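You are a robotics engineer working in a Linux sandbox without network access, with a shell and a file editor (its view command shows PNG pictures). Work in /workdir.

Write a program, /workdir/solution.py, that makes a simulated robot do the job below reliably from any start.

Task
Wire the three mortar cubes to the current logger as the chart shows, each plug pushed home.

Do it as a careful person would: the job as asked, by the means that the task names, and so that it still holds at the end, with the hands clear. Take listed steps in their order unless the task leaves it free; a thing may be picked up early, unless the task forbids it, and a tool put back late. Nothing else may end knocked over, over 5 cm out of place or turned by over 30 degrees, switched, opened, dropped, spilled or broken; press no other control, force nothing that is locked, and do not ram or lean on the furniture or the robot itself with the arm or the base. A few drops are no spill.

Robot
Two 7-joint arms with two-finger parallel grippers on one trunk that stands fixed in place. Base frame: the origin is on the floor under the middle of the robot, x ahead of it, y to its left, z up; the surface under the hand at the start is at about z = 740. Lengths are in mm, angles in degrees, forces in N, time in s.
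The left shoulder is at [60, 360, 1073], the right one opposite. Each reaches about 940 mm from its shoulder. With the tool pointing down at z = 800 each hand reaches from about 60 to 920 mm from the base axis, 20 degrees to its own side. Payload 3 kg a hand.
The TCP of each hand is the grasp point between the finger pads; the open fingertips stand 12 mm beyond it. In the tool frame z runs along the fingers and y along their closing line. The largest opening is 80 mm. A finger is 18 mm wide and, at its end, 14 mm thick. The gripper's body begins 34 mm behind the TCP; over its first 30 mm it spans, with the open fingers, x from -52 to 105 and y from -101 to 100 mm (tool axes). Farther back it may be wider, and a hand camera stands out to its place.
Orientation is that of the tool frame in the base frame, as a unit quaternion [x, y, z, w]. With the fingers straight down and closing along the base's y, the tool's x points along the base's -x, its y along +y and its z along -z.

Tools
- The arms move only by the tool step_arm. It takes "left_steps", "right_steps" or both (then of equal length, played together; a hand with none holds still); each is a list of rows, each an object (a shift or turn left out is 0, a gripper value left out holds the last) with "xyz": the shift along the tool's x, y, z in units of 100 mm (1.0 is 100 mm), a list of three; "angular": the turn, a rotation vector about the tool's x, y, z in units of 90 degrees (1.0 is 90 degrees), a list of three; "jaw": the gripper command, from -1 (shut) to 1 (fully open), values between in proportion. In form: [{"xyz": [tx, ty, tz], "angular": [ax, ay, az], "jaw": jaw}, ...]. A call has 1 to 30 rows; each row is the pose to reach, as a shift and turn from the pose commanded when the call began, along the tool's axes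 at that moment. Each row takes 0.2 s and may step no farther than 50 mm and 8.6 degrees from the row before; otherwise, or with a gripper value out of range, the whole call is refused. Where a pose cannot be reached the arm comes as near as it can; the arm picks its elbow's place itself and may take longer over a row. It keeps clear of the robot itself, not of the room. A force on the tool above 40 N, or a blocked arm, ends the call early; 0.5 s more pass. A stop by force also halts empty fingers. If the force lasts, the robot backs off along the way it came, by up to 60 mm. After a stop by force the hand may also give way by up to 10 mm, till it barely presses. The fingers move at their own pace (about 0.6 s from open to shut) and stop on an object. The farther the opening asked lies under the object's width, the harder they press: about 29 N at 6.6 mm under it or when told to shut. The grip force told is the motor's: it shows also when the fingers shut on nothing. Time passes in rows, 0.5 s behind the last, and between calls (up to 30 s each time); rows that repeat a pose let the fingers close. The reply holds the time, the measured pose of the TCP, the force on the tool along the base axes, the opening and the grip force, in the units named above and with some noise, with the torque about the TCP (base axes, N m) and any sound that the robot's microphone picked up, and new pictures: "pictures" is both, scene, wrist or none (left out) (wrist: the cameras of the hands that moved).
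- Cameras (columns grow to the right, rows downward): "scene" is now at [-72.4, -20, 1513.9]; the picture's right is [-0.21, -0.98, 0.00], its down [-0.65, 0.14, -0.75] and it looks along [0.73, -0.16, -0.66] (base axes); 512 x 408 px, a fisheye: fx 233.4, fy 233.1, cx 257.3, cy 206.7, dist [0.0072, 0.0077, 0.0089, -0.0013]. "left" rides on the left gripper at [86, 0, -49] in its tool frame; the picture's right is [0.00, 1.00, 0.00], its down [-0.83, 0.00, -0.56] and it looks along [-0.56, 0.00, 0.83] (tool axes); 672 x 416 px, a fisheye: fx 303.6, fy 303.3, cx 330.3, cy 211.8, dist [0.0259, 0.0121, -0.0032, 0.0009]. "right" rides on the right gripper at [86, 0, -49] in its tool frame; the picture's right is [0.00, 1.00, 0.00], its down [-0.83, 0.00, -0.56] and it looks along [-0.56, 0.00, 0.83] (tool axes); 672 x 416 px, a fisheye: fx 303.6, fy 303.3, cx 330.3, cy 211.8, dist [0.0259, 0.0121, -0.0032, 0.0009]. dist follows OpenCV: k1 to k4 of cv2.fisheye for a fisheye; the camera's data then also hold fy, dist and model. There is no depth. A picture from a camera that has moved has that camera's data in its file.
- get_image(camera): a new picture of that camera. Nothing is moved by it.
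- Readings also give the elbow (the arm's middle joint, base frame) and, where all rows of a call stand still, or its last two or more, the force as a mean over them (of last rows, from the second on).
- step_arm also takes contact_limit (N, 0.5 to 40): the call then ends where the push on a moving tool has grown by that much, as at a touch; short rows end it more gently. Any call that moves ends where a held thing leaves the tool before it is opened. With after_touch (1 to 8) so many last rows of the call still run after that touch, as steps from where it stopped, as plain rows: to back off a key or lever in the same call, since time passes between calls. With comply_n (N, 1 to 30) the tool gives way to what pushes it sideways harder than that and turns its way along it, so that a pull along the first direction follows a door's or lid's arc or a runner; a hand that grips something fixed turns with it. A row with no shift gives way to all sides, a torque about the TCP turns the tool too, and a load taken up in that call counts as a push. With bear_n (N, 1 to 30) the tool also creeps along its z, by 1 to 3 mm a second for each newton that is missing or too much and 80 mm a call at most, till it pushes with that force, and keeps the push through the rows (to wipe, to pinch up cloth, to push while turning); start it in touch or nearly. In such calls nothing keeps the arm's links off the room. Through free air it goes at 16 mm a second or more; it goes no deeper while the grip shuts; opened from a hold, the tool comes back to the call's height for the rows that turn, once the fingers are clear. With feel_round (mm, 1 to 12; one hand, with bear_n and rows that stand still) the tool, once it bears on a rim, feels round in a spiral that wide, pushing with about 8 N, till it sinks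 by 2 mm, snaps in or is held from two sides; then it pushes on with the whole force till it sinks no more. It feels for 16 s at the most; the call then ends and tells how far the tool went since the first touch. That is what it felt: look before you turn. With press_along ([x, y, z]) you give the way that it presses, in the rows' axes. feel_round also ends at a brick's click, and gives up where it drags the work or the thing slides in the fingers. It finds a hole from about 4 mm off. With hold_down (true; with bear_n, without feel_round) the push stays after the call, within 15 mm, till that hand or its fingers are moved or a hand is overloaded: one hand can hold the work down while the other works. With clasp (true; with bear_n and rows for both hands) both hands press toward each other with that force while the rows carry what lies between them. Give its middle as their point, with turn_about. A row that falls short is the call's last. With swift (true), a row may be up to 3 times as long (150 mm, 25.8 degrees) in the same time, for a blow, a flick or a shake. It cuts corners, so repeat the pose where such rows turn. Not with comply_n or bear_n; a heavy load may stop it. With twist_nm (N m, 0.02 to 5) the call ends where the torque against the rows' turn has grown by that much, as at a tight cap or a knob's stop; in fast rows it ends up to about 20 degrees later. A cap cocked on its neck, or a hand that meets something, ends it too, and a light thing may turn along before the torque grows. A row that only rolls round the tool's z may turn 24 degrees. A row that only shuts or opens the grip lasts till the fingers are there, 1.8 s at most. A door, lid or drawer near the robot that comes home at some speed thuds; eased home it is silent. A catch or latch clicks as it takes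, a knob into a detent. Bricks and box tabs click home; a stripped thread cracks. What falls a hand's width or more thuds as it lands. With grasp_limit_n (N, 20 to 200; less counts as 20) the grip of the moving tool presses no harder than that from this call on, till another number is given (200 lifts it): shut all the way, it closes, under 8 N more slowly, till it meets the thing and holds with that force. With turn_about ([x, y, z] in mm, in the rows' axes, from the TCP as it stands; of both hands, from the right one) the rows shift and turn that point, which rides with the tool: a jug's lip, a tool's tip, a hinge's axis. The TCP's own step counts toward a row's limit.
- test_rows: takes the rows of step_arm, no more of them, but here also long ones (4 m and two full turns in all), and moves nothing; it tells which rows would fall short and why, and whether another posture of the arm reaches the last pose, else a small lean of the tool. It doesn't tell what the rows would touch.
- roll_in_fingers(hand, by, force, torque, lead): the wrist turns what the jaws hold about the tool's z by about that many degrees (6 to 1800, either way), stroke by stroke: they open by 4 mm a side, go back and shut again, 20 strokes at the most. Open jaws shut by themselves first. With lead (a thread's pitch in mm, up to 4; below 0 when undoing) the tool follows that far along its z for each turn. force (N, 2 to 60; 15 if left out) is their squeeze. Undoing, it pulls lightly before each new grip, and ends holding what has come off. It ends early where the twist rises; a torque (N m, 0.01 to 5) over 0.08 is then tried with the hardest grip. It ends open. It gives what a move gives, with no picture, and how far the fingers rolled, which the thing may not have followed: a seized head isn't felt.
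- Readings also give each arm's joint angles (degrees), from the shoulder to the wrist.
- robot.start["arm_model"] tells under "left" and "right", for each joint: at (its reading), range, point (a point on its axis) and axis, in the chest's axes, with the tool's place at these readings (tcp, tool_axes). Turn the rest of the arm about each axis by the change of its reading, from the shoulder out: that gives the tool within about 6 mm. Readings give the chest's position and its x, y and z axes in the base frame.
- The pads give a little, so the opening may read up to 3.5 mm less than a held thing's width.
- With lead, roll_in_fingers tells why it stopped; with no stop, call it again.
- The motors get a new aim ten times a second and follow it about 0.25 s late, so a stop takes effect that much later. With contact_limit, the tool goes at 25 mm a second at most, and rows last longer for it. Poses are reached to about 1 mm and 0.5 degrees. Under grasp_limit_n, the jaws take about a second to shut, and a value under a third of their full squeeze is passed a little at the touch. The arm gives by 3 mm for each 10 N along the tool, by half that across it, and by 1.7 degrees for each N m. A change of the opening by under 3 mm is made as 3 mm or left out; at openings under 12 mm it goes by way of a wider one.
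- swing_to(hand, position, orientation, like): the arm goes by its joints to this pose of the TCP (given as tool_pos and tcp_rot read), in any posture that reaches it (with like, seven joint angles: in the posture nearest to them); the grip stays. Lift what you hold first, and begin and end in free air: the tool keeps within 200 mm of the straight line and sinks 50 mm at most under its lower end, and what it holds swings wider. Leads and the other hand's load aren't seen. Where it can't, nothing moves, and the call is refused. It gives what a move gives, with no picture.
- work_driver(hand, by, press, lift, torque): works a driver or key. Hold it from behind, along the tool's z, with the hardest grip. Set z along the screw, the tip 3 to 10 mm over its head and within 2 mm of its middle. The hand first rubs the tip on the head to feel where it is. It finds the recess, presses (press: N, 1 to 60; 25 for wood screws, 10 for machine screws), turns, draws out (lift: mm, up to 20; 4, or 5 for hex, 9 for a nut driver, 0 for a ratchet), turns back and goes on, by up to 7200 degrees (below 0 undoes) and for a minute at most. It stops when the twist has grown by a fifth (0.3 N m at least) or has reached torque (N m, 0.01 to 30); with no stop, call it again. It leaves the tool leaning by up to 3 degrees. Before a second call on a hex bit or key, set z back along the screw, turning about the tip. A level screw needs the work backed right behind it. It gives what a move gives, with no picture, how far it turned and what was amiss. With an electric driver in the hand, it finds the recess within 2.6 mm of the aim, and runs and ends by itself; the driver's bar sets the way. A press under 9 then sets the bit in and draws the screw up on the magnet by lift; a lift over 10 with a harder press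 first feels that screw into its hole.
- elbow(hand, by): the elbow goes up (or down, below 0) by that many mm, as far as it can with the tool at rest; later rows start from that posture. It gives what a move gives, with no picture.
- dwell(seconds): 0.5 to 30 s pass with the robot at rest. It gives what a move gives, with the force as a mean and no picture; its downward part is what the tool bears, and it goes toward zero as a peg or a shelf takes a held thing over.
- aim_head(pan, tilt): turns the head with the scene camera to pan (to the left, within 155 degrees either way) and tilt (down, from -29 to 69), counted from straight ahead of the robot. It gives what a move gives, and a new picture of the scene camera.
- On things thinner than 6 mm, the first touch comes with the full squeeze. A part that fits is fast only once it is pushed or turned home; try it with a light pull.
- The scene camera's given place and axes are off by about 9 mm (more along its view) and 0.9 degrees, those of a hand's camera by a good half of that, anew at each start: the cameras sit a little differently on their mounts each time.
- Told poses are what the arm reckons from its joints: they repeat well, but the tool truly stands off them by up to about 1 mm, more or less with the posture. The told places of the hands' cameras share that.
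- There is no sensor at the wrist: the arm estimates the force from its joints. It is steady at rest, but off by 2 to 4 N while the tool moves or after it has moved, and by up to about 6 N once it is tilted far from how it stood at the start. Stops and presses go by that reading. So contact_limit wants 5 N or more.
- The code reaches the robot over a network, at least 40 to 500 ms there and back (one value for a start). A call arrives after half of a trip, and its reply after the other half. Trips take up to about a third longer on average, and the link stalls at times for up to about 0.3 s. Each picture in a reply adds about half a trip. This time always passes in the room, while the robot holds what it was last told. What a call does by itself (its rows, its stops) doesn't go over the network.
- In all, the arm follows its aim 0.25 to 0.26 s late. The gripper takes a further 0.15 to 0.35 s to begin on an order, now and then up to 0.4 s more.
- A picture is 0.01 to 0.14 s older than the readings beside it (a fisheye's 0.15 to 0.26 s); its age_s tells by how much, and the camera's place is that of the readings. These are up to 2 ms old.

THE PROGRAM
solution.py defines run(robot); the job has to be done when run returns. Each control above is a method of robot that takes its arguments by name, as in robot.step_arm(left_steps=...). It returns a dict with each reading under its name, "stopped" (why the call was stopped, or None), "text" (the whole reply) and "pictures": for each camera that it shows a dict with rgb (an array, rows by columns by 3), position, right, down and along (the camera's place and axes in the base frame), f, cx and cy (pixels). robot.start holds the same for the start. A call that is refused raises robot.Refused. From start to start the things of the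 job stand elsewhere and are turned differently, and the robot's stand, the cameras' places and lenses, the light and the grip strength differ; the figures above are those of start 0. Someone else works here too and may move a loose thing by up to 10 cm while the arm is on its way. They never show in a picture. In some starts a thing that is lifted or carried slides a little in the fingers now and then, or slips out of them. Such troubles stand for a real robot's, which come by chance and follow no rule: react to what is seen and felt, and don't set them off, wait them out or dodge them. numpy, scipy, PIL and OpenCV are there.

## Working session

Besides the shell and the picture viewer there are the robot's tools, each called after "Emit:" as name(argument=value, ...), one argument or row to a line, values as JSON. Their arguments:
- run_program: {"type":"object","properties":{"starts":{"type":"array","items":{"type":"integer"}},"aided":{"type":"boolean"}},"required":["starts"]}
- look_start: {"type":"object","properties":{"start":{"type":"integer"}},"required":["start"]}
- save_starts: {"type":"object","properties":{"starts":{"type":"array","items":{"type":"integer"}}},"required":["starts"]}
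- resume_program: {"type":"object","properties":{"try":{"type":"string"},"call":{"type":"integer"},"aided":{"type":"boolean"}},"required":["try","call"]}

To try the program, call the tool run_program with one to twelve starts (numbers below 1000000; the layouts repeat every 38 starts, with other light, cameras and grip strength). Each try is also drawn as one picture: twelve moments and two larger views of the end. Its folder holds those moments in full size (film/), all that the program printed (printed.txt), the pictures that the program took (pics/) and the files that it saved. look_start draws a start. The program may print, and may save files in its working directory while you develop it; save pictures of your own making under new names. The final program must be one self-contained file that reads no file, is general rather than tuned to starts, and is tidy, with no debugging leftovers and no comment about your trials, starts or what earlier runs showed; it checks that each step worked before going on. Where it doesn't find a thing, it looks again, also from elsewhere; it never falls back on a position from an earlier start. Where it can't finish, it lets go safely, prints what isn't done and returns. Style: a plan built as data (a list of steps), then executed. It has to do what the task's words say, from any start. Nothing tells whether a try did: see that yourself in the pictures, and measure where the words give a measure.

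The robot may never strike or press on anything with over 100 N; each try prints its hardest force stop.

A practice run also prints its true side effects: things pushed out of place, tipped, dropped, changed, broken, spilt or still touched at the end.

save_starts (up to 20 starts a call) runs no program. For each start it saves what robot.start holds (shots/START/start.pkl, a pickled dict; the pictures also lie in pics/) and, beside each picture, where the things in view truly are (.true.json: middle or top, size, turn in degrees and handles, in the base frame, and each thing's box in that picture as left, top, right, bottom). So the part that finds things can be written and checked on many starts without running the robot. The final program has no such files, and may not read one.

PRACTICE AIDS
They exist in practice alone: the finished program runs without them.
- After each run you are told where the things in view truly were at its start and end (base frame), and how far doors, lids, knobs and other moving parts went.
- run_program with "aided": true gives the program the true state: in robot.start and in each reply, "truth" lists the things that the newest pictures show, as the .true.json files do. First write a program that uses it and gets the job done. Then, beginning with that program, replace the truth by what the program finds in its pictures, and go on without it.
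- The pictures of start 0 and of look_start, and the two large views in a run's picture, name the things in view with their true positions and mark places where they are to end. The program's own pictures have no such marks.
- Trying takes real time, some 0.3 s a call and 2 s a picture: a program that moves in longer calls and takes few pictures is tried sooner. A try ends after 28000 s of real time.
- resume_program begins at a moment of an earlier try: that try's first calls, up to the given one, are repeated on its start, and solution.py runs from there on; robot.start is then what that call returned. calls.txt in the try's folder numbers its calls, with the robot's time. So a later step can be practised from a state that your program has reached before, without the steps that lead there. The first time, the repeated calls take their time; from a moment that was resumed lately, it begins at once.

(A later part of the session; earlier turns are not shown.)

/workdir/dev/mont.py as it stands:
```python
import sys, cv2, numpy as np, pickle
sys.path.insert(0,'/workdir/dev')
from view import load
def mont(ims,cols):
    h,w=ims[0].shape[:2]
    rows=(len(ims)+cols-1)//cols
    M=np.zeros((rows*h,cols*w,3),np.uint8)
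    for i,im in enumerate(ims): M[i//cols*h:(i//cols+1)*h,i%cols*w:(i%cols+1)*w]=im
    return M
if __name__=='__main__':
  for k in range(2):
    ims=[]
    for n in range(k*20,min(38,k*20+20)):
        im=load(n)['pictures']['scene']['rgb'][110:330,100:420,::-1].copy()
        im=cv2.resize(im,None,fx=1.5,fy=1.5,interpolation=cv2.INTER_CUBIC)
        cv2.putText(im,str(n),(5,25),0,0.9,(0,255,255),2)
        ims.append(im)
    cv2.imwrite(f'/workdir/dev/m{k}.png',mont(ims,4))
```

```bash
cd /workdir && cat src/c_sockets.py
```

```text
# ---------------------------------------------------------------- sockets

RING_EDGES = (2.2, 4.3, 8.0)    # radii of a socket's hole and of its coloured ring
PAIR_GAP = 44.0                 # from a red socket to its black neighbour


def ring_pattern(radius, blur):
    hole, inner, outer = (0.5 + 0.5 * np.tanh((radius - edge) / blur) for edge in RING_EDGES)
    return hole - inner + outer


def fit_ring(view, centre, yaw=0.0):
    """Fits a socket's ring near a point of an upright face; gives its place, colour and the fit's quality."""
    reach = RING_EDGES[2] + 2.5
    across = heading(yaw + 90)
    corners = view.project([centre + reach * (a * across + b * UP) for a in (-1, 1) for b in (-1, 1)])
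    if not view.inside(corners).all():
        return None
    (x0, y0), (x1, y1) = corners.min(0).astype(int), corners.max(0).astype(int) + 1
    pixels = np.stack(np.meshgrid(np.arange(x0, x1 + 1), np.arange(y0, y1 + 1)), -1).reshape(-1, 2)
    pixels = pixels[np.linalg.norm(view.meet(pixels, centre, heading(yaw)) - centre, axis=1) < reach]
    if len(pixels) < 60:
        return None
    colours = view.rgb[pixels[:, 1], pixels[:, 0]].astype(float)
    rays = view.ray(pixels)

    def radii(p):
        middle, normal = centre + p[0] * across + p[1] * UP, heading(yaw + 10 * p[3])
        hits = view.position + rays * (((middle - view.position) @ normal) / (rays @ normal))[:, None]
        return np.linalg.norm(hits - middle, axis=1) / p[2]

    shade = colours[:, 1] - colours[:, 1].mean()
    shade /= shade.std() + 1e-6

    def misfit(p):
        pattern = ring_pattern(radii(p), 0.2 + abs(p[4]))
        pattern = (pattern - pattern.mean()) / (pattern.std() + 1e-6)
        return np.append(pattern - shade, 0.3 * p[3])

    fit = optimize.least_squares(misfit, [0, 0, 1, 0, 0.6], max_nfev=15, xtol=1e-3, ftol=1e-3)
    radius = radii(fit.x)
    band, around = colours[(radius > 5.0) & (radius < 7.3)], colours[radius > 8.8]
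    if min(len(band), len(around)) < 5 or not 0.7 < fit.x[2] < 1.4:
        return None
    tint = np.median(band, 0) / np.maximum(np.median(around, 0), 1)
    middle = centre + fit.x[0] * across + fit.x[1] * UP
    return {"view": view, "pixel": view.project(middle), "red": tint[0] > tint[1] + 0.2,
            "place": view.position + (middle - view.position) / fit.x[2],
            "quality": 1 - np.mean(fit.fun[:-1] ** 2) / 2 if tint[1] < 0.75 else 0.0}


def find_rings(view):
    """All socket rings in a view, sought on upright planes at a series of distances."""
    template = ring_pattern(np.hypot(*np.mgrid[-10:11, -10:11]), 0.9).astype(np.float32)
    found = []
    for distance in 90.0 * 1.13 ** np.arange(15):
        half = int(1.2 * distance)
        origin = np.array([view.position[0] + distance, view.position[1] + half, TABLE_Z + 95])
        points = grid(origin, -UP, (0, -1, 0), 85, 2 * half)
        colours, seen = view.sample(points)
        score = cv2.matchTemplate(np.ascontiguousarray(colours[..., 1]), template, cv2.TM_CCOEFF_NORMED)
        peaks = (score > 0.55) & (score == ndimage.maximum_filter(score, 11)) & seen[10:-10, 10:-10]
        found += [(score[r, c], points[r + 10, c + 10]) for r, c in zip(*np.nonzero(peaks))]
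    rings, tried = [], []
    for _, centre in sorted(found, key=lambda item: -item[0])[:80]:
        pixel = view.project(centre)
        if all(np.linalg.norm(pixel - other) > 5 for other in tried):
            tried.append(pixel)
            ring = fit_ring(view, centre)
            if ring and ring["quality"] > 0.8:
                rings.append(ring)
    return rings


def ring_pairs(rings):
    """Red rings with their black neighbours, placed by the gap between them and by their being level."""
    pairs = []
    for red, black in itertools.product([r for r in rings if r["red"]], [r for r in rings if not r["red"]]):
        gap = red["place"] - black["place"]
        if abs(gap[1] - PAIR_GAP) < 24 and abs(gap[0]) < 45 and abs(gap[2]) < 24:
            view = red["view"]
            rays = view.ray([red["pixel"], black["pixel"]])
            spots = rays / -rays[:, 2:]
            places = view.position + spots * PAIR_GAP / np.linalg.norm(spots[0] - spots[1])
            if 22 < places[0, 2] - TABLE_Z < 78 and abs(wrap(yaw_of(places[0] - places[1]) - 90)) < 55:
                pairs.append({"rings": (red, black), "places": places})
    return pairs


def pair_groups(views):
    """The sightings of each pair of sockets, from left to right, with the nearest sighting first."""
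    pairs = [pair for view in views for pair in ring_pairs(view.rings)]
    groups = []
    for pair in sorted(pairs, key=lambda p: np.linalg.norm(p["places"][0] - p["rings"][0]["view"].position)):
        near = [g for g in groups if (np.abs((g[0]["places"] - pair["places"]).mean(0)) < (45, 35, 30)).all()]
        if near:
            near[0].append(pair)
        else:
            groups.append([pair])
    return sorted(groups, key=lambda group: -group[0]["places"][0, 1])


def triangulate(sightings):
    """The point nearest to the rays of (view, pixel) sightings."""
    matrix, vector = np.zeros((3, 3)), np.zeros(3)
    for view, pixel in sightings:
        ray = view.ray(pixel)
        across = np.eye(3) - np.outer(ray, ray)
        matrix, vector = matrix + across, vector + across @ view.position
    return np.linalg.lstsq(matrix, vector, rcond=None)[0]


def adjust(tracks, places, mounts):
    """Fits the rings' places and both cameras' seats to all sightings; each view may be off a little."""
    views = list({id(ring["view"]): ring["view"] for track in tracks for ring in track}.values())
    seen = [[(i, ring["pixel"]) for i, track in enumerate(tracks) for ring in track if ring["view"] is view]
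            for view in views]
    seen = [(np.array([i for i, _ in some]), np.array([pixel for _, pixel in some])) for some in seen]
    seat_spread = np.array([4.0] * 3 + [0.007] * 3)
    view_spread = np.array([0.25] * 3 + [0.0006] * 3)
    size = 3 * len(tracks)

    def misfit(x):
        points, seats, slips = x[:size].reshape(-1, 3), x[size:size + 12].reshape(2, 6), x[size + 12:].reshape(-1, 6)
        errors = []
        for view, (numbers, pixels), slip in zip(views, seen, slips):
            view.seat(seats[HANDS.index(view.hand)] * seat_spread + slip * view_spread)
            error = (view.project(points[numbers]) - pixels) / 0.2
            errors.append((error / (1 + np.sum(error ** 2, 1, keepdims=True) / 9) ** 0.25).ravel())
        return np.concatenate(errors + [x[size:]])

    start = np.concatenate([np.ravel(places)] + [mounts[hand] / seat_spread for hand in HANDS]
                           + [np.zeros(6 * len(views))])
    x = optimize.least_squares(misfit, start, max_nfev=25, ftol=1e-4).x
    misfit(x)
    return x[:size].reshape(-1, 3), dict(zip(HANDS, x[size:size + 12].reshape(2, 6) * seat_spread))



class Thing:
    """A cube or the logger, known by its row of sockets: red, black, red and so on from the left."""

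    def __init__(self, places):
        self.middle = places.mean(0)
        self.yaw = yaw_of(places[0] - places[-1]) - 90
        self.offsets = (places - self.middle) @ heading(self.yaw + 90)
        self.plugged = [False] * len(places)
        self.is_logger = len(places) > 2
        self.name = "logger" if self.is_logger else "cube"
        self.seated = False

    def point(self, depth, left, up=0.0):
        return self.middle + depth * heading(self.yaw) + left * heading(self.yaw + 90) + up * UP

    def socket(self, index):
        return self.point(0.0, self.offsets[index])

    def blocks(self):
        """The room that the thing and its plugs take: (near, far, right, left, top) about its face."""
        body = [(0, 110, -146, 146, 80)] if self.is_logger else [(0, 25, -38, 38, 97), (25, 125, -50, 50, 100),
                                                                 (50, 110, -36, 36, 132)]
        top = self.middle[2] - TABLE_Z + PLUG_RADIUS
        return body + [(-45, 0, left - 6, left + 6, top) for left, used in zip(self.offsets, self.plugged) if used]

    def hulls(self):
        """The corners of what hides the table from a camera."""
        return [np.array([self.point(a, b, TABLE_Z + c - self.middle[2]) for a in (near - 2, far + 300 * (near >= 0))
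                          for b in (right - 1, left + 1) for c in (0 if near >= 0 else top - 12, top)])
                for near, far, right, left, top in self.blocks()]

    def gap(self, points):
        """How far points, or the nearest of them, stay from the thing."""
        depth, side = (points - self.middle) @ heading(self.yaw), (points - self.middle) @ heading(self.yaw + 90)
        return min(np.max([near - depth, depth - far, right - side, side - left, points[..., 2] - TABLE_Z - top], 0).min()
                   for near, far, right, left, top in self.blocks())

    def locate(self, views, others, reach):
        """Finds the thing again by its free sockets, within reach of where it was; gives those that were seen."""
        taken = [other.socket(i) for other in others for i in range(len(other.offsets))]
        spots = []
        for view in views:
            for ring in view.rings:
                spot = view.meet(ring["pixel"], self.middle, UP)
                ratio = np.linalg.norm(spot - view.position) / np.linalg.norm(ring["place"] - view.position)
                if abs(ratio - 1) < 0.14 and all(np.linalg.norm(view.project(p) - ring["pixel"]) > 6 for p in taken):
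                    spots.append((spot, ring["red"], np.linalg.norm(spot - view.position) ** -2))
        free = [i for i, used in enumerate(self.plugged) if not used]
        best, least = None, math.inf
        for (anchor, red, _), i, turn in itertools.product(spots, free, np.arange(-36, 37, 2.0)):
            across = heading(self.yaw + turn + 90)
            middle = anchor - self.offsets[i] * across
            moved = np.linalg.norm(middle - self.middle)
            if red == (i % 2 == 0) and moved < reach:
                hits = [(j, spot, weight) for j in free for spot, is_red, weight in spots if is_red == (j % 2 == 0)
                        and np.linalg.norm(spot - middle - self.offsets[j] * across) < 5.0]
                cost = moved / 120 + abs(turn) / 90 - len({j for j, _, _ in hits})
                if cost < least:
                    best, least = hits, cost
        if best is None:
            return set()
        numbers, places, weights = (np.array(column) for column in zip(*best))
        centre, offset = np.average(places, 0, weights), np.average(self.offsets[numbers], 0, weights)
        if len(set(numbers)) > 1:
            self.yaw = yaw_of((weights * (self.offsets[numbers] - offset)) @ (places - centre)) - 90
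        self.middle = centre - offset * heading(self.yaw + 90)
        return set(numbers.tolist())
```

```bash
cd /workdir && cat src/d_plugs.py
```

```text
# ---------------------------------------------------------------- leads

COLOURS = ("red", "black")
PLUG_RADIUS = 5.5
PLUG_Z = TABLE_Z + PLUG_RADIUS
BODY_LENGTH = 30.0              # a plug's place is the middle of its body
PIN_LENGTH = 18.0
CONE_LENGTH = 11.0


class Plan:
    """A view laid flat on the table, with how red and how black each spot is against the top."""

    def __init__(self, view, low, high, hidden=(), cell=1.0):
        self.view, self.cell, self.low = view, cell, np.array(low[:2], float)
        rows, columns = ((np.array(high[:2]) - self.low) / cell).astype(int)
        self.points = grid((*self.low, PLUG_Z), (cell, 0, 0), (0, cell, 0), rows, columns)
        rgb, seen = view.sample(self.points)
        self.rgb = cv2.GaussianBlur(rgb, (0, 0), 0.5 / cell)
        covered = np.zeros(seen.shape, np.uint8)
        for corners in hidden:
            cv2.fillConvexPoly(covered, cv2.convexHull(self.cells(corners)[:, ::-1].round().astype(np.int32)), 1)
        self.seen = seen & (covered == 0) & ~view.behind_fingers(self.points)
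        size = int(27 / cell) | 1
        smooth = cv2.GaussianBlur(rgb, (0, 0), 1.5 / cell)
        level = cv2.morphologyEx(smooth[..., 1], cv2.MORPH_CLOSE, cv2.getStructuringElement(cv2.MORPH_ELLIPSE, (size, size)))
        level = np.maximum(cv2.GaussianBlur(level, (0, 0), 2.0 / cell), 1.0)
        bright = np.percentile(level[self.seen], 80) if self.seen.any() else 255.0
        self.table = self.seen & (level > 0.5 * bright)
        bare = self.table & (smooth[..., 1] > 0.9 * level) & (level > 0.8 * bright)
        cast = np.median(smooth[bare][:, 0] / smooth[bare][:, 1]) if bare.any() else 1.0
        green, red = self.rgb[..., 1] / level, self.rgb[..., 0] / (level * cast)
        dark = np.clip((0.85 - green) / 0.45, 0, 1)
        redness = np.clip(((red - green) / (1.02 - np.minimum(green, 0.9)) - 0.15) / 0.2, 0, 1)
        self.mask = {"red": dark * redness * self.table, "black": dark * (1 - redness) * self.table}
        self.dark = dark * self.table
        self.bare = (self.table & (dark < 0.4)).astype(np.float32)

    def cells(self, points):
        """Row and column at which the camera sees these points."""
        eye = self.view.position
        offset = np.asarray(points, float) - eye
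        flat = eye[:2] + offset[..., :2] * ((PLUG_Z - eye[2]) / np.minimum(offset[..., 2:], -5.0))
        return (flat - self.low) / self.cell

    def read(self, layer, points):
        cells = self.cells(points)
        return ndimage.map_coordinates(layer, [cells[..., 0], cells[..., 1]], order=1, output=np.float32)


def plug_outline(places, axes, eye):
    """Points just inside and just outside the outlines of plugs as seen from eye, and points on their bodies."""
    sight = unit(places - eye)
    side = unit(np.cross(axes, sight))
    along = np.sum(axes * sight, -1, keepdims=True)
    slant = along / np.sqrt(np.maximum(1 - along ** 2, 0.05))
    half, margin = BODY_LENGTH / 2, 1.4
    flank = [(s, sign * PLUG_RADIUS, 0, sign, 0) for s in np.linspace(-half + 2, half - 2, 7) for sign in (-1, 1)]
    cone = [(-half - s, sign * (4.3 - 0.19 * s), 0, sign, 0) for s in (5.0, 7.5, 10.0) for sign in (-1, 1)]
    front = [(half, w, 1, 0, math.sqrt(PLUG_RADIUS ** 2 - w ** 2)) for w in (-4.2, -3.6, -3.0, 3.0, 3.6, 4.2)]
    body = [(s, w, 0, 0, 0) for s in np.linspace(-half + 2, half - 2, 5) for w in (-2.5, 0, 2.5)]
    s, w, out_s, out_w, bulge = np.array(flank + cone + front + body).T
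    s = s + bulge * np.abs(slant)
    edge = places[..., None, :] + s[..., None] * axes[..., None, :] + w[:, None] * side[..., None, :]
    outward = ((out_s * np.sqrt(1 + slant ** 2))[..., None] * axes[..., None, :]
               + out_w[:, None] * side[..., None, :]) * margin
    count = len(flank + cone + front)
    return (edge - outward)[..., :count, :], (edge + outward)[..., :count, :], edge[..., count:, :]


def plug_score(plan, colour, places, axes):
    """How well plugs of a colour with these places and axes fit a plan: about 1 for a free plug."""
    inner, outer, body = plug_outline(places, axes, plan.view.position)
    own = plan.mask[colour]
    edges = plan.read(own, inner) - plan.read(own, outer)
    filled = 0.6 * plan.read(own, body) + 0.4 * plan.read(plan.dark, body)
    return (0.4 * edges[..., :14].mean(-1) + 0.25 * edges[..., 14:20].mean(-1) + 0.35 * edges[..., 20:].mean(-1)
            - 1.5 * (1 - filled.mean(-1)))


def level_axes(yaws):
    yaws = np.radians(yaws)
    return np.stack([np.cos(yaws), np.sin(yaws), np.zeros_like(yaws)], -1)


def refine_plug(plan, colour, place, yaw):
    """Climbs from a rough pose of a lying plug to the one that fits best."""
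    moves = np.array(list(itertools.product((-1, 0, 1), repeat=3)), float)
    for size in (1.6, 1.6, 0.8, 0.8, 0.4, 0.4, 0.2):
        places = place + size * (1.5 * moves[:, :1] * heading(yaw) + 0.7 * moves[:, 1:2] * heading(yaw + 90))
        yaws = yaw + 2.5 * size * moves[:, 2]
        scores = plug_score(plan, colour, places, level_axes(yaws))
        best = int(np.argmax(scores))
        place, yaw = places[best], yaws[best]
    return {"colour": colour, "place": place, "yaw": wrap(yaw), "score": float(scores[best]), "plan": plan}


def overlap(a, b):
    """Whether two plug fits lie on the same body."""
    offset = a["place"] - b["place"]
    return any(abs(offset @ heading(p["yaw"])) < 24 and abs(offset @ heading(p["yaw"] + 90)) < 8.5 for p in (a, b))


def distinct(plugs):
    kept = []
    for plug in sorted(plugs, key=lambda p: -p["score"]):
        if not any(overlap(plug, other) for other in kept):
            kept.append(plug)
    return kept


def on_table(plan, plug):
    """Whether the table shows on both sides of a plug, as it does not along its edges."""
    sides = [grid(plug["place"] - 12 * heading(plug["yaw"]) + side * heading(plug["yaw"] + 90), 4 * heading(plug["yaw"]),
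                  side / 3 * heading(plug["yaw"] + 90), 7, 6) for side in (-9.0, 9.0)]
    return all(plan.read(plan.bare, points).mean() > 0.1 for points in sides)


def find_plugs(plan, least=0.25):
    """The plugs that lie on the table in a plan."""
    plugs = []
    yaws = np.arange(0.0, 360.0, 10.0)
    for colour in COLOURS:
        thick = cv2.GaussianBlur(plan.mask[colour].astype(np.float32), (0, 0), 3.0 / plan.cell)
        spacing = int(round(2 / plan.cell))
        seeds = plan.points[::spacing, ::spacing][thick[::spacing, ::spacing] > 0.66]
        if len(seeds) > 1500:
            seeds = seeds[::len(seeds) // 1500 + 1]
        if not len(seeds):
            continue
        scores = plug_score(plan, colour, np.repeat(seeds[:, None], len(yaws), 1),
                            np.repeat(level_axes(yaws)[None], len(seeds), 0))
        tried = []
        for index in np.argsort(-scores, axis=None)[:600]:
            seed, turn = np.unravel_index(index, scores.shape)
            if scores[seed, turn] < least - 0.3 or len(tried) > 40:
                break
            if all(np.linalg.norm(seeds[seed] - place) > 8 or abs(wrap(yaws[turn] - yaw)) > 35 for place, yaw in tried):
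                tried.append((seeds[seed], yaws[turn]))
                plugs.append(refine_plug(plan, colour, seeds[seed], yaws[turn]))
    return distinct([plug for plug in plugs if plug["score"] > least and on_table(plan, plug)])



STRIDE = 4.0                    # of a traced cable


def trace(plan, colour, start, yaw, length, width=250):
    """Follows a cable by a beam search; gives for each stride the beam's points, yaws, costs and forerunners."""
    layer = np.clip(1.6 * plan.mask[colour] + 0.45 * plan.dark, 0, 1)
    layer = np.where(plan.table, layer * (1 - 0.55 * (plan.mask[colour] < 0.3 * plan.dark)), 0.55).astype(np.float32)
    turns = np.array([-18.0, -10.0, -4.0, 0.0, 4.0, 10.0, 18.0])
    points, yaws, costs = np.array([start], float), np.array([yaw], float), np.zeros(1)
    beams = []
    for _ in range(int(length / STRIDE)):
        before = np.repeat(np.arange(len(points)), len(turns))
        bend = np.tile(turns, len(points))
        yaws = yaws[before] + bend
        points = points[before] + STRIDE * level_axes(yaws)
        costs = costs[before] + (1 - plan.read(layer, points)) + (bend / 16.0) ** 2
        order = np.argsort(costs)
        keys = np.column_stack([points[order, :2] / 1.5, yaws[order] % 360 / 8.0]).round().astype(np.int64)
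        kept = order[np.sort(np.unique(keys @ (1 << 24, 1 << 8, 1), return_index=True)[1])[:width]]
        points, yaws, costs = points[kept], yaws[kept], costs[kept]
        beams.append((points, yaws, costs, before[kept]))
    return beams


def tail(plug):
    return plug["place"] - (BODY_LENGTH / 2 + CONE_LENGTH) * heading(plug["yaw"])


def own_cable(plan, plug, length):
    """Points along a plug's cable, from the plug on, each with the yaw that leads to the plug."""
    path, index = [], 0
    for points, yaws, _, before in reversed(trace(plan, plug["colour"], tail(plug), plug["yaw"] + 180, length + 40)):
        path.append((points[index], wrap(yaws[index] + 180)))
        index = before[index]
    path = path[::-1][:int(length / STRIDE)]
    return list(itertools.takewhile(lambda item: plan.read(plan.table.astype(np.float32), item[0][None])[0] > 0.5, path))


def pairings(items):
    """All ways to sort items into pairs."""
    if not items:
        yield []
    for i in range(1, len(items)):
        for rest in pairings(items[1:i] + items[i + 1:]):
            yield [(items[0], items[i])] + rest


def apart(a, b):
    return math.hypot(np.linalg.norm((a["place"] - b["place"])[:2]), 0.5 * wrap(a["yaw"] - b["yaw"]))


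def follow(ends, plugs):
    """Tells which of the plugs now seen is which loose end: most stay put, and those that were stirred go farthest."""
    costs = np.full((len(ends), len(plugs) + len(ends)), 12.0)
    for (i, end), (j, plug) in itertools.product(enumerate(ends), enumerate(plugs)):
        still, spread = (0.15, 60.0) if end["stirred"] else (0.7, 25.0)
        moved = apart(end, plug)
        chance = still * math.exp(-moved / 2.5) / 2.5 ** 3 + (1 - still) * math.exp(-moved / spread) / spread ** 3
        gain = 25 * (min(plug["score"], 0.8) - 0.2)
        costs[i, j] = -math.log(chance / (8 * math.pi)) - gain if end["colour"] == plug["colour"] else 1e3
    for i, j in zip(*optimize.linear_sum_assignment(costs)):
        ends[i]["seen"] = j < len(plugs)
        if ends[i]["seen"]:
            ends[i].update(plugs[j], stirred=False)
```

```bash
cd /workdir && cat src/f_grips.py
```

```text
# ---------------------------------------------------------------- choosing grips

FINGER_LENGTH = 12.0            # beyond the TCP
FINGER_WIDTH = 18.0
FINGER_THICKNESS = 14.0
CABLE = 3.5


def hand_points(opening):
    """Points over the outside of fingers, gripper and camera, in the tool frame."""
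    half = opening / 2
    fingers = [(x, side * (half + y), z) for x in (-10, 10) for side in (-1, 1)
               for y, z in ((0, 12), (8, 12), (15, 12), (0, -10), (10, -10), (20, -10), (0, -34), (14, -34), (28, -34))]
    body = [(x, y, z) for y in np.linspace(-102, 102, 19)
            for x, z in ((-52, -110), (-52, -46), (-26, -34), (0, -34), (26, -34), (34, -60), (34, -110))]
    camera = [(x, y, z) for y in (-24, -12, 0, 12, 24) for x, z in ((50, -34), (70, -28), (90, -28), (108, -45))]
    return np.array(fingers + body + camera, float)


def tip_drop(tilt):
    """How far the fingertips' lowest edge lies under the TCP."""
    return FINGER_LENGTH * math.cos(math.radians(tilt)) + FINGER_WIDTH / 2 * math.sin(math.radians(tilt))


class Grip:
    """Fingers standing on the table about a spot; rise is how far they keep above it as they shut."""

    def __init__(self, spot, yaw, tilt, opening, rise=0.0):
        self.spot, self.yaw, self.tilt, self.opening, self.rise = spot, yaw, tilt, opening, rise
        height = TABLE_Z + tip_drop(tilt)
        back = (height + rise - PLUG_Z) * math.tan(math.radians(tilt))
        self.position = np.array([spot[0], spot[1], height]) - back * heading(yaw)

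    def room(self, things):
        points = self.position + hand_points(self.opening) @ tool_axes(self.yaw, self.tilt).T
        return min(thing.gap(points) for thing in things)

    def spare_reach(self, rig, hand):
        return rig.spare_reach(hand, self.position, (self.yaw, self.tilt, 0))


def patch(spot, yaw, along, across):
    """A grid of points a millimetre apart about a spot, over ranges along and across a yaw."""
    return grid(spot + along[0] * heading(yaw) + across[0] * heading(yaw + 90), heading(yaw), heading(yaw + 90),
                int(along[1] - along[0]) + 1, int(across[1] - across[0]) + 1)


def litter(plan, layer, spot, yaw, along, across):
    """The dark area in square millimetres to the left and to the right of a spot."""
    return np.array([np.sum(plan.read(layer, patch(spot, yaw, along, span)) > 0.5)
                     for span in (across, (-across[1], -across[0]))])


def plug_grips(plan, plug, tilt):
    """The ways to take a lying plug by its body, each with a measure of what is in the fingers' way."""
    place, yaw = plug["place"], plug["yaw"]
    thick = cv2.morphologyEx(plan.dark.astype(np.float32), cv2.MORPH_OPEN,
                             cv2.getStructuringElement(cv2.MORPH_ELLIPSE, (int(8 / plan.cell) | 1,) * 2))
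    grips = []
    for along, opening in itertools.product((-2.0, 2.0, -6.0), (22.0, 17.0)):
        spot, outer = place + along * heading(yaw), opening / 2 + FINGER_THICKNESS + 1
        cables = litter(plan, plan.dark, spot, yaw, (-11, 11), (8, outer))
        close = litter(plan, plan.dark, spot, yaw, (-11, 11), (8, 11))
        plugs = litter(plan, thick, spot, yaw, (-11, 11), (9, outer))
        crossed = litter(plan, plan.dark, spot, yaw, (-30, 30), (8, 11)).min() > 4 and close.max() > 2
        trouble = 0.2 * (cables.sum() > 3) + 0.002 * cables.sum() + 1.5 * crossed + min(plugs.sum() / 12, 2.0)
        trouble += 0.01 * abs(along + 2) + 0.01 * (22 - opening)
        grips.append((trouble, Grip(spot, yaw, tilt, opening, CABLE + 0.3 if cables.sum() > 3 else 0.0)))
    return sorted(grips, key=lambda item: item[0])


def cable_grips(plan, plug):
    """The ways to pinch a plug's cable where nothing else lies beside it, the nearest to the plug first."""
    path = own_cable(plan, plug, 170.0)
    return [Grip(spot, yaw, 4.0, 15.0) for spot, yaw in path
            if litter(plan, plan.dark, spot, yaw, (-12, 12), (5.5, 23)).sum() < 3]


def rakes(plan, plug):
    """Where shut fingers can be set down behind a plug or its cable to draw it away from the things."""
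    axis = heading(plug["yaw"])
    path = [(plug["place"] - 22 * axis, plug["yaw"])] + own_cable(plan, plug, 170.0)
    grips = []
    for number, (spot, yaw) in enumerate(path):
        slant = abs(math.sin(math.radians(yaw)))
        if slant > 0.55:
            behind = FINGER_WIDTH / 2 + (9.5 if number < 4 else 5.0) + 14 * math.sqrt(1 - slant ** 2) / slant
            grips += [Grip(spot + (behind, 0, 0), 0.0, tilt, 0.0) for tilt in (20.0, 30.0)]
    return grips


def free_spot(plans, place, yaw):
    """Whether a plug could lie there with bare table about it."""
    points = patch(place, yaw, (-42, 40), (-32, 32))[::2, ::2]
    plan = min(plans, key=lambda p: np.linalg.norm(p.view.position[:2] - place[:2]))
    return np.mean(plan.read(plan.bare, points))
```

```bash
cd /workdir && cat src/g_job.py dev/dbg.py dev/lib.py dev/calls.py dev/show.py
```

```text
# ---------------------------------------------------------------- the job

TRAVEL_Z = 905.0                # fingertips pass over everything at this height of the TCP
CARRY_Z = 865.0
VIEW_Z = 1000.0
STAND_OFF = 50.0                # of the pin from the socket for the last look
PUSH = 30.0


class Trouble(Exception):
    """A step that could not be done."""


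class Job:
    """What is known of the bench, and the steps that can be done on it."""

    def __init__(self, robot):
        self.rig = Rig(robot)
        self.things, self.ends, self.plans = [], [], []
        self.scanned = False

    # ---- getting about

    def parked(self, hand):
        return (400.0, 470.0 * SIDE[hand], VIEW_Z), (0, 0, 0)

    def rise(self):
        """Lifts the hands that are down among the things."""
        low = [hand for hand in HANDS if self.rig.aim[hand][0][2] < TRAVEL_Z - 30]
        if low:
            self.rig.go({hand: [((*self.rig.aim[hand][0][:2], TRAVEL_Z), None)] for hand in low})

    def visit(self, hand, position, angles, opening=80.0):
        """Brings one hand to a pose in free air, with the other out of its way, and looks from there."""
        rig, other = self.rig, HANDS[hand == "left"]
        self.rise()
        if np.linalg.norm(rig.aim[other][0] - self.parked(other)[0]) > 20:
            rig.move(other, *self.parked(other))
        angles = (rig.wrist_yaw(hand, position, angles[0]), *angles[1:])
        path = [((*position[:2], max(position[2], TRAVEL_Z)), angles)] + [(position, None)] * int(position[2] < TRAVEL_Z)
        return rig.view(hand, rig.go({hand: path}, opening=opening, look=True))

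    def nearest_hand(self, position):
        return min(HANDS, key=lambda hand: np.linalg.norm(position - self.rig.shoulder[hand]))

    def flatten(self, view, low, high, cell=1.0):
        return Plan(view, low, high, [hull for thing in self.things for hull in thing.hulls()], cell)

    # ---- finding the sockets

    def survey(self):
        """Finds the things by their sockets, and from the same pictures how the hands' cameras sit."""
        rig, views = self.rig, []
        for x in (480.0, 600.0, 400.0):
            views += rig.look({hand: ((x, 160 * SIDE[hand], 980), (0, 25, 0)) for hand in HANDS})
            if len(pair_groups(views)) >= 4:
                break
        else:
            raise Trouble("the sockets were not found")
        places = np.array([group[0]["places"].mean(0) for group in pair_groups(views)])
        front = np.array([np.median(places[:, 0]), (places[:, 1].min() + places[:, 1].max()) / 2 - 60, TABLE_Z])
        stations = [((120, 40, 150, 0, 0, 0), (120, -260, 150, 0, 0, 0)),
                    ((140, 290, 150, 0, 0, 0), (120, -40, 150, 0, 0, 0)),
                    ((160, 300, 145, -35, 15, 0), (140, -150, 145, 35, 15, 0)),
                    ((140, 180, 150, 35, 0, 0), (140, -180, 150, -35, 0, 0)),
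                    ((170, 200, 160, 0, 20, -20), (160, -160, 160, 0, 20, 20))]
        for aside in (0.0, 50.0, -50.0):
            for station in stations:
                views += rig.look({hand: (front + (-back, left + aside, up), angles)
                                   for hand, (back, left, up, *angles) in zip(HANDS, station)})
            groups = [group for group in pair_groups(views) if len(group) > 1]
            if len(groups) >= 6:
                groups = sorted(sorted(groups, key=len)[-6:], key=lambda group: -group[0]["places"][0, 1])
                tracks = [[pair["rings"][k] for pair in group] for group in groups for k in (0, 1)]
                places, rig.mount = adjust(tracks, [g[0]["places"][k] for g in groups for k in (0, 1)], rig.mount)
                low = places[:, 2] < (places[:, 2].min() + places[:, 2].max()) / 2
                if low.sum() == 6:
                    self.logger = Thing(places[low])
                    self.cubes = [Thing(pair) for pair in places[~low].reshape(3, 2, 3)]
                    self.things = [self.logger] + self.cubes
                    return views
        raise Trouble("not all sockets were found")

    def refind(self, thing, wanted):
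        """Looks for a thing's sockets, from other places too, till the wanted ones are seen."""
        others = [other for other in self.things if other is not thing]
        middle, views = thing.point(0, np.mean(thing.offsets[sorted(wanted)])), []
        for back, left in ((95, 0), (150, 50), (150, -50), (210, 0)):
            position = np.array([middle[0] - back, middle[1] + left, TRAVEL_Z])
            views.append(self.visit(self.nearest_hand(middle), position, (0, 5, 0)))
            if wanted <= thing.locate(views, others, 135.0):
                return
        raise Trouble(f"the sockets of the {thing.name} were not found again")

    # ---- backing the things against the rail

    def seat(self, thing):
        """Slides a loose thing back till the rail behind it takes the push that a plug needs."""
        rig = self.rig
        for _ in range(4):
            free = {i for i, used in enumerate(thing.plugged) if not used}
            before = np.array([thing.socket(i) for i in free])
            left = float(np.clip(12 * thing.yaw, -47, 47)) if thing.is_logger else 0.0
            up = 24.0 if thing.is_logger or any(thing.plugged) else 8.0
            yaw = thing.yaw if abs(thing.yaw) < 45 else 0.0
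            start = thing.point(-32.0, left, up)
            hand = self.nearest_hand(start)
            self.visit(hand, start + (-20, 0, 60), (yaw, 25, 0), opening=0.0)
            rig.move(hand, start, step=25)
            rig.shift(hand, 150 * heading(yaw), step=2.0, contact_limit=23)
            end = rig.position(hand)
            rig.shift(hand, -25 * heading(yaw), step=8)
            moved = (end - start) @ heading(yaw) - 19.0
            thing.middle = thing.middle + max(moved, 0) * heading(yaw)
            self.refind(thing, free)
            slid = np.linalg.norm(np.array([thing.socket(i) for i in free]) - before, axis=1).max()
            note("seat", thing.name, hand, "moved", round(moved, 1), "slid", round(slid, 1), thing.middle, round(thing.yaw, 1), rig.state["text"].count("hardest"))
            self.scanned = False
            if slid < 4.0 or abs(thing.yaw) < 1.5:
                break
        thing.seated = True

    # ---- finding the leads

    def table_views(self, offset=(0.0, 0.0)):
        """Plans of the table's two halves, seen by the hands from above."""
        self.rise()
        x, y = self.logger.middle[:2]
        views = self.rig.look({hand: ((x - 120 + offset[0], y + 160 * SIDE[hand] + offset[1], VIEW_Z), (0, -18, 0))
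                               for hand in HANDS}, opening=80.0)
        return [self.flatten(view, (x - 390, view.position[1] - 330), (x + 40, view.position[1] + 330)) for view in views]

    def sighted(self, plans):
        plugs = [plug for plan in plans for plug in find_plugs(plan)]
        for plug in plugs:
            plug["score"] -= 0.0003 * np.linalg.norm((plug["place"] - plug["plan"].view.position)[:2])
        return distinct(plugs)

    def find_leads(self):
        """Finds the twelve plugs and which of them belong together."""
        plans = []
        for offset in ((0, 0), (50, 60), (50, -60), (-70, 0)):
            plans += self.table_views(offset)
            plugs = self.sighted(plans)
            sets = [[plug for plug in plugs if plug["colour"] == colour][:6] for colour in COLOURS]
            if all(len(some) == 6 and some[-1]["score"] > 0.35 for some in sets):
                break
        else:
            raise Trouble("not all plugs were found")
        self.plans, self.scanned, self.leads = plans[:2], True, []
        for some in sets:
            self.leads += min(pairings(some), key=lambda pairs: sum(unlike(a, b) for a, b in pairs))
        for a, b in self.leads:
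            a.update(partner=b, socket=None, seen=True, stirred=False)
            b.update(partner=a, socket=None, seen=True, stirred=False)
            self.ends += [a, b]

    def scan(self, wanted=None):
        """Looks where the loose plugs lie now; looks from other places too if the wanted one does not show."""
        loose, plans = [end for end in self.ends if end["socket"] is None], []
        for offset in ((0, 0), (50, 70), (50, -70), (-80, 0)):
            if self.scanned and (wanted is None or wanted["seen"]):
                break
            plans += self.table_views(offset)
            self.plans, self.scanned = plans[:2], True
            follow(loose, self.sighted(plans))
            audit(self, plans)

    def inspect(self, hand, end):
        """Looks straight down on a plug from near; gives the plan, or None if the plug is not there."""
        place = end["place"]
        view = self.visit(hand, np.array([place[0] + 72, place[1], TRAVEL_Z]), (0, -14, 0))
        plan = self.flatten(view, place[:2] - (170, 210), place[:2] + (120, 210), 0.7)
        plug = refine_plug(plan, end["colour"], place, end["yaw"])
        note(" inspect", round(plug["score"], 2), "off", plug["place"] - place, round(wrap(plug["yaw"] - end["yaw"]), 1))
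        if plug["score"] < 0.3:
            self.scanned = False
            return None
        end.update(plug)
        return plan

    # ---- handling plugs

    def set_down(self, hand, grip):
        """Lowers the fingers till they touch; gives how far above the table that was."""
        rig = self.rig
        rig.move(hand, grip.position + 18 * UP, step=18, opening=grip.opening)
        rig.move(hand, grip.position - 4 * UP, step=2.5, contact_limit=5)
        return rig.position(hand)[2] - grip.position[2]

    def hover(self, hand, grip):
        return self.visit(hand, grip.position + 60 * UP, (grip.yaw, grip.tilt, 0), grip.opening)

    def take(self, hand, end, grip):
        """Takes a plug by its body; gives the place of the pin's tip in the tool frame, or None."""
        rig = self.rig
        plan = self.flatten(self.hover(hand, grip), end["place"][:2] - 70, end["place"][:2] + 70, 0.5)
        again = refine_plug(plan, end["colour"], end["place"], end["yaw"])
        note(" hover", round(again["score"], 2), (again["place"] - end["place"]) @ tool_axes(end["yaw"]), round(wrap(again["yaw"] - end["yaw"]), 1))
        self.scanned = False
        if again["score"] < 0.1:
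            return None
        above = self.set_down(hand, grip)
        table = above if abs(above) < 2.2 else 0.0
        height = max(table + grip.rise, above + 0.3)
        note(" touch", round(above, 1), "rise", grip.rise, "opening", grip.opening)
        if above < 6.0:
            rig.move(hand, grip.position + height * UP, step=4, rest=1)
            rig.move(hand, opening=0.0, rest=4)
        note(" width", rig.width(hand))
        if not 9.0 < rig.width(hand) < 11.6:
            self.let_go(hand, grip.opening)
            return None
        tip = end["place"] + (BODY_LENGTH / 2 + PIN_LENGTH) * heading(end["yaw"]) + (table - 0.3) * UP
        return (tip - rig.position(hand)) @ tool_axes(grip.yaw, grip.tilt) * (1, 0, 1)

    def let_go(self, hand, opening=24.0):
        self.rig.move(hand, opening=opening, rest=4)
        self.rig.shift(hand, 50 * UP, step=15)

    def holds(self, hand):
        return 8.5 < self.rig.width(hand) < 12.5

    def lay_down(self, hand, end, hands, tilt, ahead=0.0):
        """Lays the held plug, which lies so far ahead of the fingers, on a bare spot where these hands can take it."""
        rig, here, yaw_now = self.rig, self.rig.position(hand), self.rig.angles(hand)[0]
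        best, least = None, math.inf
        spots = itertools.product(np.arange(-290, -90, 20.0), np.arange(-300, 301, 20.0), (-30, 0, 30))
        for back, left, turn in spots:
            place = np.array([self.logger.middle[0] + back, self.logger.middle[1] + left, PLUG_Z])
            yaw = wrap(yaw_now + turn)
            cost = np.linalg.norm(place - end["place"]) / 100 + abs(turn) / 60
            if cost < least and np.linalg.norm(place - end["partner"]["place"]) < 480:
                cost += 40 * (1 - free_spot(self.plans, place, yaw))
                mine, next_one = Grip(place - ahead * heading(yaw), yaw, tilt, 20.0), Grip(place, yaw, 10.0, 22.0)
                if (cost < least and mine.spare_reach(rig, hand) > 0 and min(mine.room(self.things), next_one.room(self.things)) > 12
                        and any(next_one.spare_reach(rig, other) > 10 for other in hands)):
                    best, least = mine, cost
        best = best or Grip(np.array([self.logger.middle[0] - 200, here[1], PLUG_Z]), yaw_now, tilt, 20.0)
        note(" lay down", best.spot, best.yaw, round(least, 2))
        angles = (rig.wrist_yaw(hand, best.position, best.yaw), tilt, 0)
        height = max(here[2], TABLE_Z + 75)
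        rig.go({hand: [((*here[:2], height), None), ((*best.position[:2], height), angles), (best.position + 18 * UP, None)]}, step=20)
        rig.move(hand, best.position + 0.5 * UP, step=2.5, contact_limit=5)
        self.let_go(hand, 20.0)
        end.update(place=best.spot + ahead * heading(best.yaw), yaw=best.yaw, stirred=True)
        end["partner"]["stirred"], self.scanned = True, False

    def rake(self, hand, end, grip):
        """Draws a plug that lies too near the things toward the robot, with shut fingers."""
        rig = self.rig
        self.hover(hand, grip)
        above = self.set_down(hand, grip)
        way = float(np.clip(end["place"][0] - self.logger.middle[0] + 135, 45, 130))
        note(" rake", grip.spot, grip.tilt, "touch", round(above, 1), "way", round(way))
        rig.shift(hand, 0.4 * UP)
        rig.shift(hand, np.array([-way, 0, 0]), step=5, contact_limit=12)
        rig.go({hand: [(rig.aim[hand][0] + (8, 0, 2), None), (rig.aim[hand][0] + (8, 0, 50), None)]}, step=15)
        end.update(place=end["place"] - (way - 30, 0, 0), stirred=True)
        end["partner"]["stirred"], self.scanned = True, False

    def draw_out(self, hand, end, grip, hands):
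        """Pinches a plug's cable, draws the plug out from under what lies on it, and lays it on a bare spot."""
        rig = self.rig
        self.hover(hand, grip)
        above = self.set_down(hand, grip)
        rig.shift(hand, 0.3 * UP, opening=0.0, rest=4)
        ahead = float(np.linalg.norm(end["place"] - grip.spot))
        note(" draw out", round(ahead), "touch", round(above, 1), "width", rig.width(hand))
        self.scanned = False
        if not 1.0 < rig.width(hand) < 8.0:
            return self.let_go(hand, grip.opening)
        rig.shift(hand, 6 * UP - min(ahead + 25, 90) * heading(grip.yaw), step=10)
        self.lay_down(hand, end, hands, grip.tilt, ahead)

    def approach(self, thing, index, tilt, tip, depth):
        """The TCP's position with the pin's tip that deep in a socket."""
        return thing.socket(index) + depth * heading(thing.yaw) - tool_axes(thing.yaw, tilt) @ tip

    def insert(self, hand, end, thing, index, tilt, tip):
        """Carries the held plug to its socket and pushes it home; tells whether it went home."""
        rig, others = self.rig, [other for other in self.things if other is not thing]
        before = self.approach(thing, index, tilt, tip, -STAND_OFF)
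        angles = (rig.wrist_yaw(hand, before, thing.yaw), tilt, 0)
        here = rig.aim[hand][0]
        reply = rig.go({hand: [((*here[:2], CARRY_Z), None), ((*before[:2], CARRY_Z), angles), (before, None)]}, step=22, look=True)
        end.update(place=np.array([*before[:2], PLUG_Z]), yaw=thing.yaw, stirred=True)
        end["partner"]["stirred"] = True
        if not self.holds(hand):
            note(" lost", rig.width(hand), reply["stopped"])
            return False
        was = thing.socket(index)
        seen = thing.locate([rig.view(hand, reply)], others, 12.0)
        note(" stand-off", seen, thing.socket(index) - was, round(thing.yaw, 1), "w", rig.width(hand), "F", rig.force(hand), reply["stopped"])
        for radius in (4, 8):
            rig.move(hand, self.approach(thing, index, tilt, tip, -5), (thing.yaw, tilt, 0), step=15, rest=1)
            reply = rig.press(hand, heading(thing.yaw), PUSH, 10, feel_round=radius)
            pin = rig.position(hand) + rig.axes(hand) @ tip - thing.socket(index)
            note(" feel", radius, pin @ tool_axes(thing.yaw) * (-1, 1, -1), angles_of(rig.axes(hand)) - angles, reply.get("heard"), reply.get(f"the {hand} tool went since the first touch"), rig.force(hand), rig.width(hand), reply["stopped"])
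            if "snap" in str(reply.get("heard")):
                return True
            rig.shift(hand, -(pin @ heading(thing.yaw) + 12) * heading(thing.yaw), step=5, look=True)
        rig.shift(hand, -STAND_OFF * heading(thing.yaw), step=15)
        return False

    def ways(self, end, thing, index):
        """The hands and tilts with which the socket can be reached, the handiest first."""
        ways = []
        for hand, tilt in itertools.product(HANDS, (10.0, 16.0, 22.0)):
            at_socket = self.rig.spare_reach(hand, thing.socket(index) - 14 * heading(thing.yaw), (thing.yaw, tilt, 0))
            at_plug = Grip(end["place"], end["yaw"], tilt, 22.0).spare_reach(self.rig, hand)
            if at_socket > 0:
                ways.append((tilt - min(at_socket, at_plug, 80) / 8, hand, tilt))
        return [way[1:] for way in sorted(ways)]

    def plug_in(self, end, thing, index):
        """Gets one end of a lead home in its socket, freeing it first where it cannot be taken as it lies."""
        rig = self.rig
        for attempt in range(10):
            self.scan(end)
            ways = self.ways(end, thing, index)
            note("plug", end["colour"], self.ends_index(end), end["place"], round(end["yaw"]), "seen", end["seen"], "->", thing.name, index, "t", rig.state["t"], "call", len(LOG))
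            if not end["seen"] or not ways:
                raise Trouble("a plug was not found" if ways else "a socket is out of reach")
            near = self.nearest_hand(end["place"])
            looker = ways[0][0] if rig.spare_reach(ways[0][0], end["place"] + (72, 0, 0), (0, -14, 0)) > 40 else near
            plan = self.inspect(looker, end)
            if plan is None:
                continue
            hands = {hand for hand, _ in ways}
            options = [(trouble + 0.03 * rank, hand, grip) for rank, (hand, tilt) in enumerate(ways + [(near, 10.0)])
                       for trouble, grip in plug_grips(plan, end, tilt)
                       if grip.room(self.things) > 4 and grip.spare_reach(rig, hand) > 0]
            options = sorted(((t + 0.6 * ((h, g.tilt) not in ways), h, g) for t, h, g in options), key=lambda option: option[0])
            note(" options", [(round(t, 2), h, g.tilt) for t, h, g in options[:2]])
            if not options or options[0][0] > 1.2:
                pinches = [g for g in cable_grips(plan, end) if g.room(self.things) > 4 and g.spare_reach(rig, near) > 0]
                pulls = [g for g in rakes(plan, end) if g.room(self.things) > 2 and g.spare_reach(rig, near) > 0]
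                if pinches and (options or not pulls or np.linalg.norm(pinches[0].spot - end["place"]) < 70):
                    self.draw_out(near, end, pinches[0], hands)
                    continue
                if pulls and (not options or attempt % 2):
                    self.rake(near, end, pulls[0])
                    continue
                if not options:
                    raise Trouble("a plug lies where it cannot be taken")
            _, hand, grip = options[0]
            tip = self.take(hand, end, grip)
            if tip is None:
                continue
            if (hand, grip.tilt) in ways and self.insert(hand, end, thing, index, grip.tilt, tip):
                rig.move(hand, opening=24.0, rest=4)
                rig.shift(hand, 45 * UP - 8 * heading(thing.yaw), step=15, look=True)
                thing.plugged[index], end["socket"] = True, (thing, index)
                end["place"] = thing.socket(index)
                return
            if self.holds(hand):
                self.lay_down(hand, end, hands, grip.tilt)
        raise Trouble("a plug would not go home")

    def ends_index(self, end):
        return [i for i, other in enumerate(self.ends) if other is end][0]

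    def wire(self, lead, sockets):
        """Plugs in both ends of a lead, the nearer first, so that the lead does not cross itself."""
        self.scan()
        a, b = lead
        mean = unit(heading(a["yaw"]) + heading(b["yaw"]))
        lead = (a, b) if np.cross(mean, a["place"] - b["place"])[2] > 0 else (b, a)
        sockets = sorted(sockets, key=lambda socket: -socket[0].socket(socket[1])[1])
        for end, socket in sorted(zip(lead, sockets), key=lambda item: item[0]["place"][0]):
            self.plug_in(end, *socket)

    def withdraw(self):
        self.rise()
        self.rig.go({hand: [self.parked(hand)] for hand in HANDS}, opening=80.0)


def unlike(a, b):
    """How little two plugs look like the two ends of a folded lead."""
    offset, mean = a["place"] - b["place"], unit(heading(a["yaw"]) + heading(b["yaw"]))
    return math.hypot(np.linalg.norm(offset) - 40, offset @ mean, 0.5 * wrap(a["yaw"] - b["yaw"]))


def run(robot):
    job = Job(robot)
    try:
        job.survey()
        for cube, name in zip(job.cubes, "ABC"):
            cube.name = "cube " + name
        for thing in job.things: note(thing.name, thing.middle, round(thing.yaw, 1))
        c = job.logger.middle
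        job.visit("left", np.array([c[0] - 40, c[1] + 20, 1020]), (0, 45, 0))
        job.find_leads()
        audit(job, job.plans)
        for thing in sorted(job.things, key=lambda thing: thing.middle[0]):
            job.seat(thing)
        links = [(job.cubes[0], 1), (job.cubes[1], 2), (job.cubes[2], 0)]
        steps = []
        for k, colour in enumerate(COLOURS):
            leads = [lead for lead in job.leads if lead[0]["colour"] == colour]
            leads.sort(key=lambda lead: (math.sin(math.radians(lead[0]["yaw"])) > 0, -math.sin(math.radians(lead[0]["yaw"])) / abs(math.sin(math.radians(lead[0]["yaw"]))) * lead[0]["place"][0] * (1 if k == 0 else -1)))
            steps += [(lead, [(cube, k), (job.logger, 2 * channel + k)]) for lead, (cube, channel) in zip(leads, links)]
        steps.sort(key=lambda step: -step[0][0]["place"][0] - step[0][1]["place"][0])
        for lead, sockets in steps:
            job.wire(lead, sockets)
        print("all plugged")
    except Trouble as trouble:
        print("not done:", trouble, sum(end["socket"] is not None for end in job.ends))
    finally:
        try:
            job.table_views()
            job.rig.look({hand: ((job.logger.middle[0] - 130, job.logger.middle[1] + 170 * SIDE[hand], 940), (0, 5, 0)) for hand in HANDS})
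            job.withdraw()
        finally:
            save_log(job)

import pickle, time
_call = Rig.call
LOG = []
AUDIT = []
def _logged(self, name, **kw):
    r = _call(self, name, **kw)
    LOG.append((name, kw, r))
    return r
Rig.call = _logged
def save_log(job=None):
    pickle.dump(LOG, open('log.pkl', 'wb'))
    if job: pickle.dump((job.rig.mount, AUDIT), open('audit.pkl', 'wb'))
np.set_printoptions(precision=1, suppress=True, linewidth=170)
NOTES = open('notes.txt', 'w')
def note(*a):
    print(*a, file=NOTES, flush=True)
def audit(job, plans):
    AUDIT.append(dict(call=len(LOG), things=[dict(vars(t), plugged=list(t.plugged)) for t in job.things],
        ends=[dict(colour=e['colour'], place=e['place'].copy(), yaw=e['yaw'], seen=e['seen'], score=e['score'], socket=e['socket'] and (job.things.index(e['socket'][0]), e['socket'][1])) for e in job.ends]))
import glob, pickle, sys, time, os
for f in sorted(glob.glob('/workdir/src/*.py')):
    exec(compile(open(f).read(), f, 'exec'))
np.set_printoptions(precision=1, suppress=True, linewidth=170)
sys.path.insert(0,'/workdir/dev')
from mont import mont
def logviews(run):
    L = pickle.load(open(f'/workdir/runs/{run}/log.pkl','rb'))
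    return [View(p, h) for n,kw,r in L for h,p in r.get('pictures',{}).items() if h!='scene']
def out(im, name='m0'): cv2.imwrite(f'/workdir/dev/{name}.png', np.clip(im,0,255).astype(np.uint8)[...,::-1] if im.ndim==3 else np.clip(im,0,255).astype(np.uint8))
import sys,pickle,numpy as np
from lib import *
run=sys.argv[1]; L=pickle.load(open(f'/workdir/runs/{run}/log.pkl','rb'))
def line(i):
    n,kw,r=L[i]
    hs=[h for h in HANDS if h+'_steps' in kw]
    o={k:v for k,v in kw.items() if not k.endswith('_steps') and k not in('press_along','pictures')}
    s=f"{i+1} t={r.get('t')} {o if o else ''} "
    for h in hs:
        s+=f"{h[0]}[{len(kw[h+'_steps'])}] {np.array(r[h+'_tool_pos'])} {angles_of(Rotation.from_quat(r[h+'_tcp_rot']).as_matrix())} F{np.array(r[h+'_contact_force'])} w{r[h+'_gripper_width']} "
    extra=[l[:170] for l in r['text'].split('\n') if not l.startswith(('left_','right_','chest','head','t:','left joints','right joints','stops so','picture'))]
    return s+(' '.join(extra))
if len(sys.argv)>2:
    for i in range(int(sys.argv[2])-1,min(int(sys.argv[3]),len(L))): print(line(i))
else:
    for i,(n,kw,r) in enumerate(L):
        t=r['text']
        if (r.get('stopped') and 'as much as was asked' not in r['stopped'] and 'feel_round' not in kw) or 'short' in t or ('heard' in r and 'feel_round' not in kw): print(line(i))
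import sys, cv2, numpy as np
sys.path.insert(0,'/workdir/dev')
from mont import mont
def show(files, cols=2, z=1.0, out='/workdir/dev/m0.png', crop=None):
    ims=[]
    for f in files:
        im=cv2.imread(f)
        if im.shape[1]==672: im=im[::-1,::-1].copy()
        else:
            b=np.zeros((416,672,3),np.uint8); im=cv2.resize(im,None,fx=min(672/im.shape[1],416/im.shape[0]),fy=min(672/im.shape[1],416/im.shape[0]),interpolation=cv2.INTER_AREA); b[:im.shape[0],:im.shape[1]]=im[:416,:672]; im=b
        if crop: im=im[crop[1]:crop[3],crop[0]:crop[2]]
        im=cv2.resize(im,None,fx=z,fy=z,interpolation=cv2.INTER_CUBIC)
        cv2.putText(im,f.split('/')[-1][:-4],(5,16),0,0.55,(0,255,255),1)
        ims.append(im)
    cv2.imwrite(out,mont(ims,cols))
if __name__=='__main__':
    a=sys.argv[1:]
    crop=None
    if ',' in a[2]: crop=[int(x) for x in a.pop(2).split(',')]
    show(a[2:],int(a[0]),float(a[1]),crop=crop)
```

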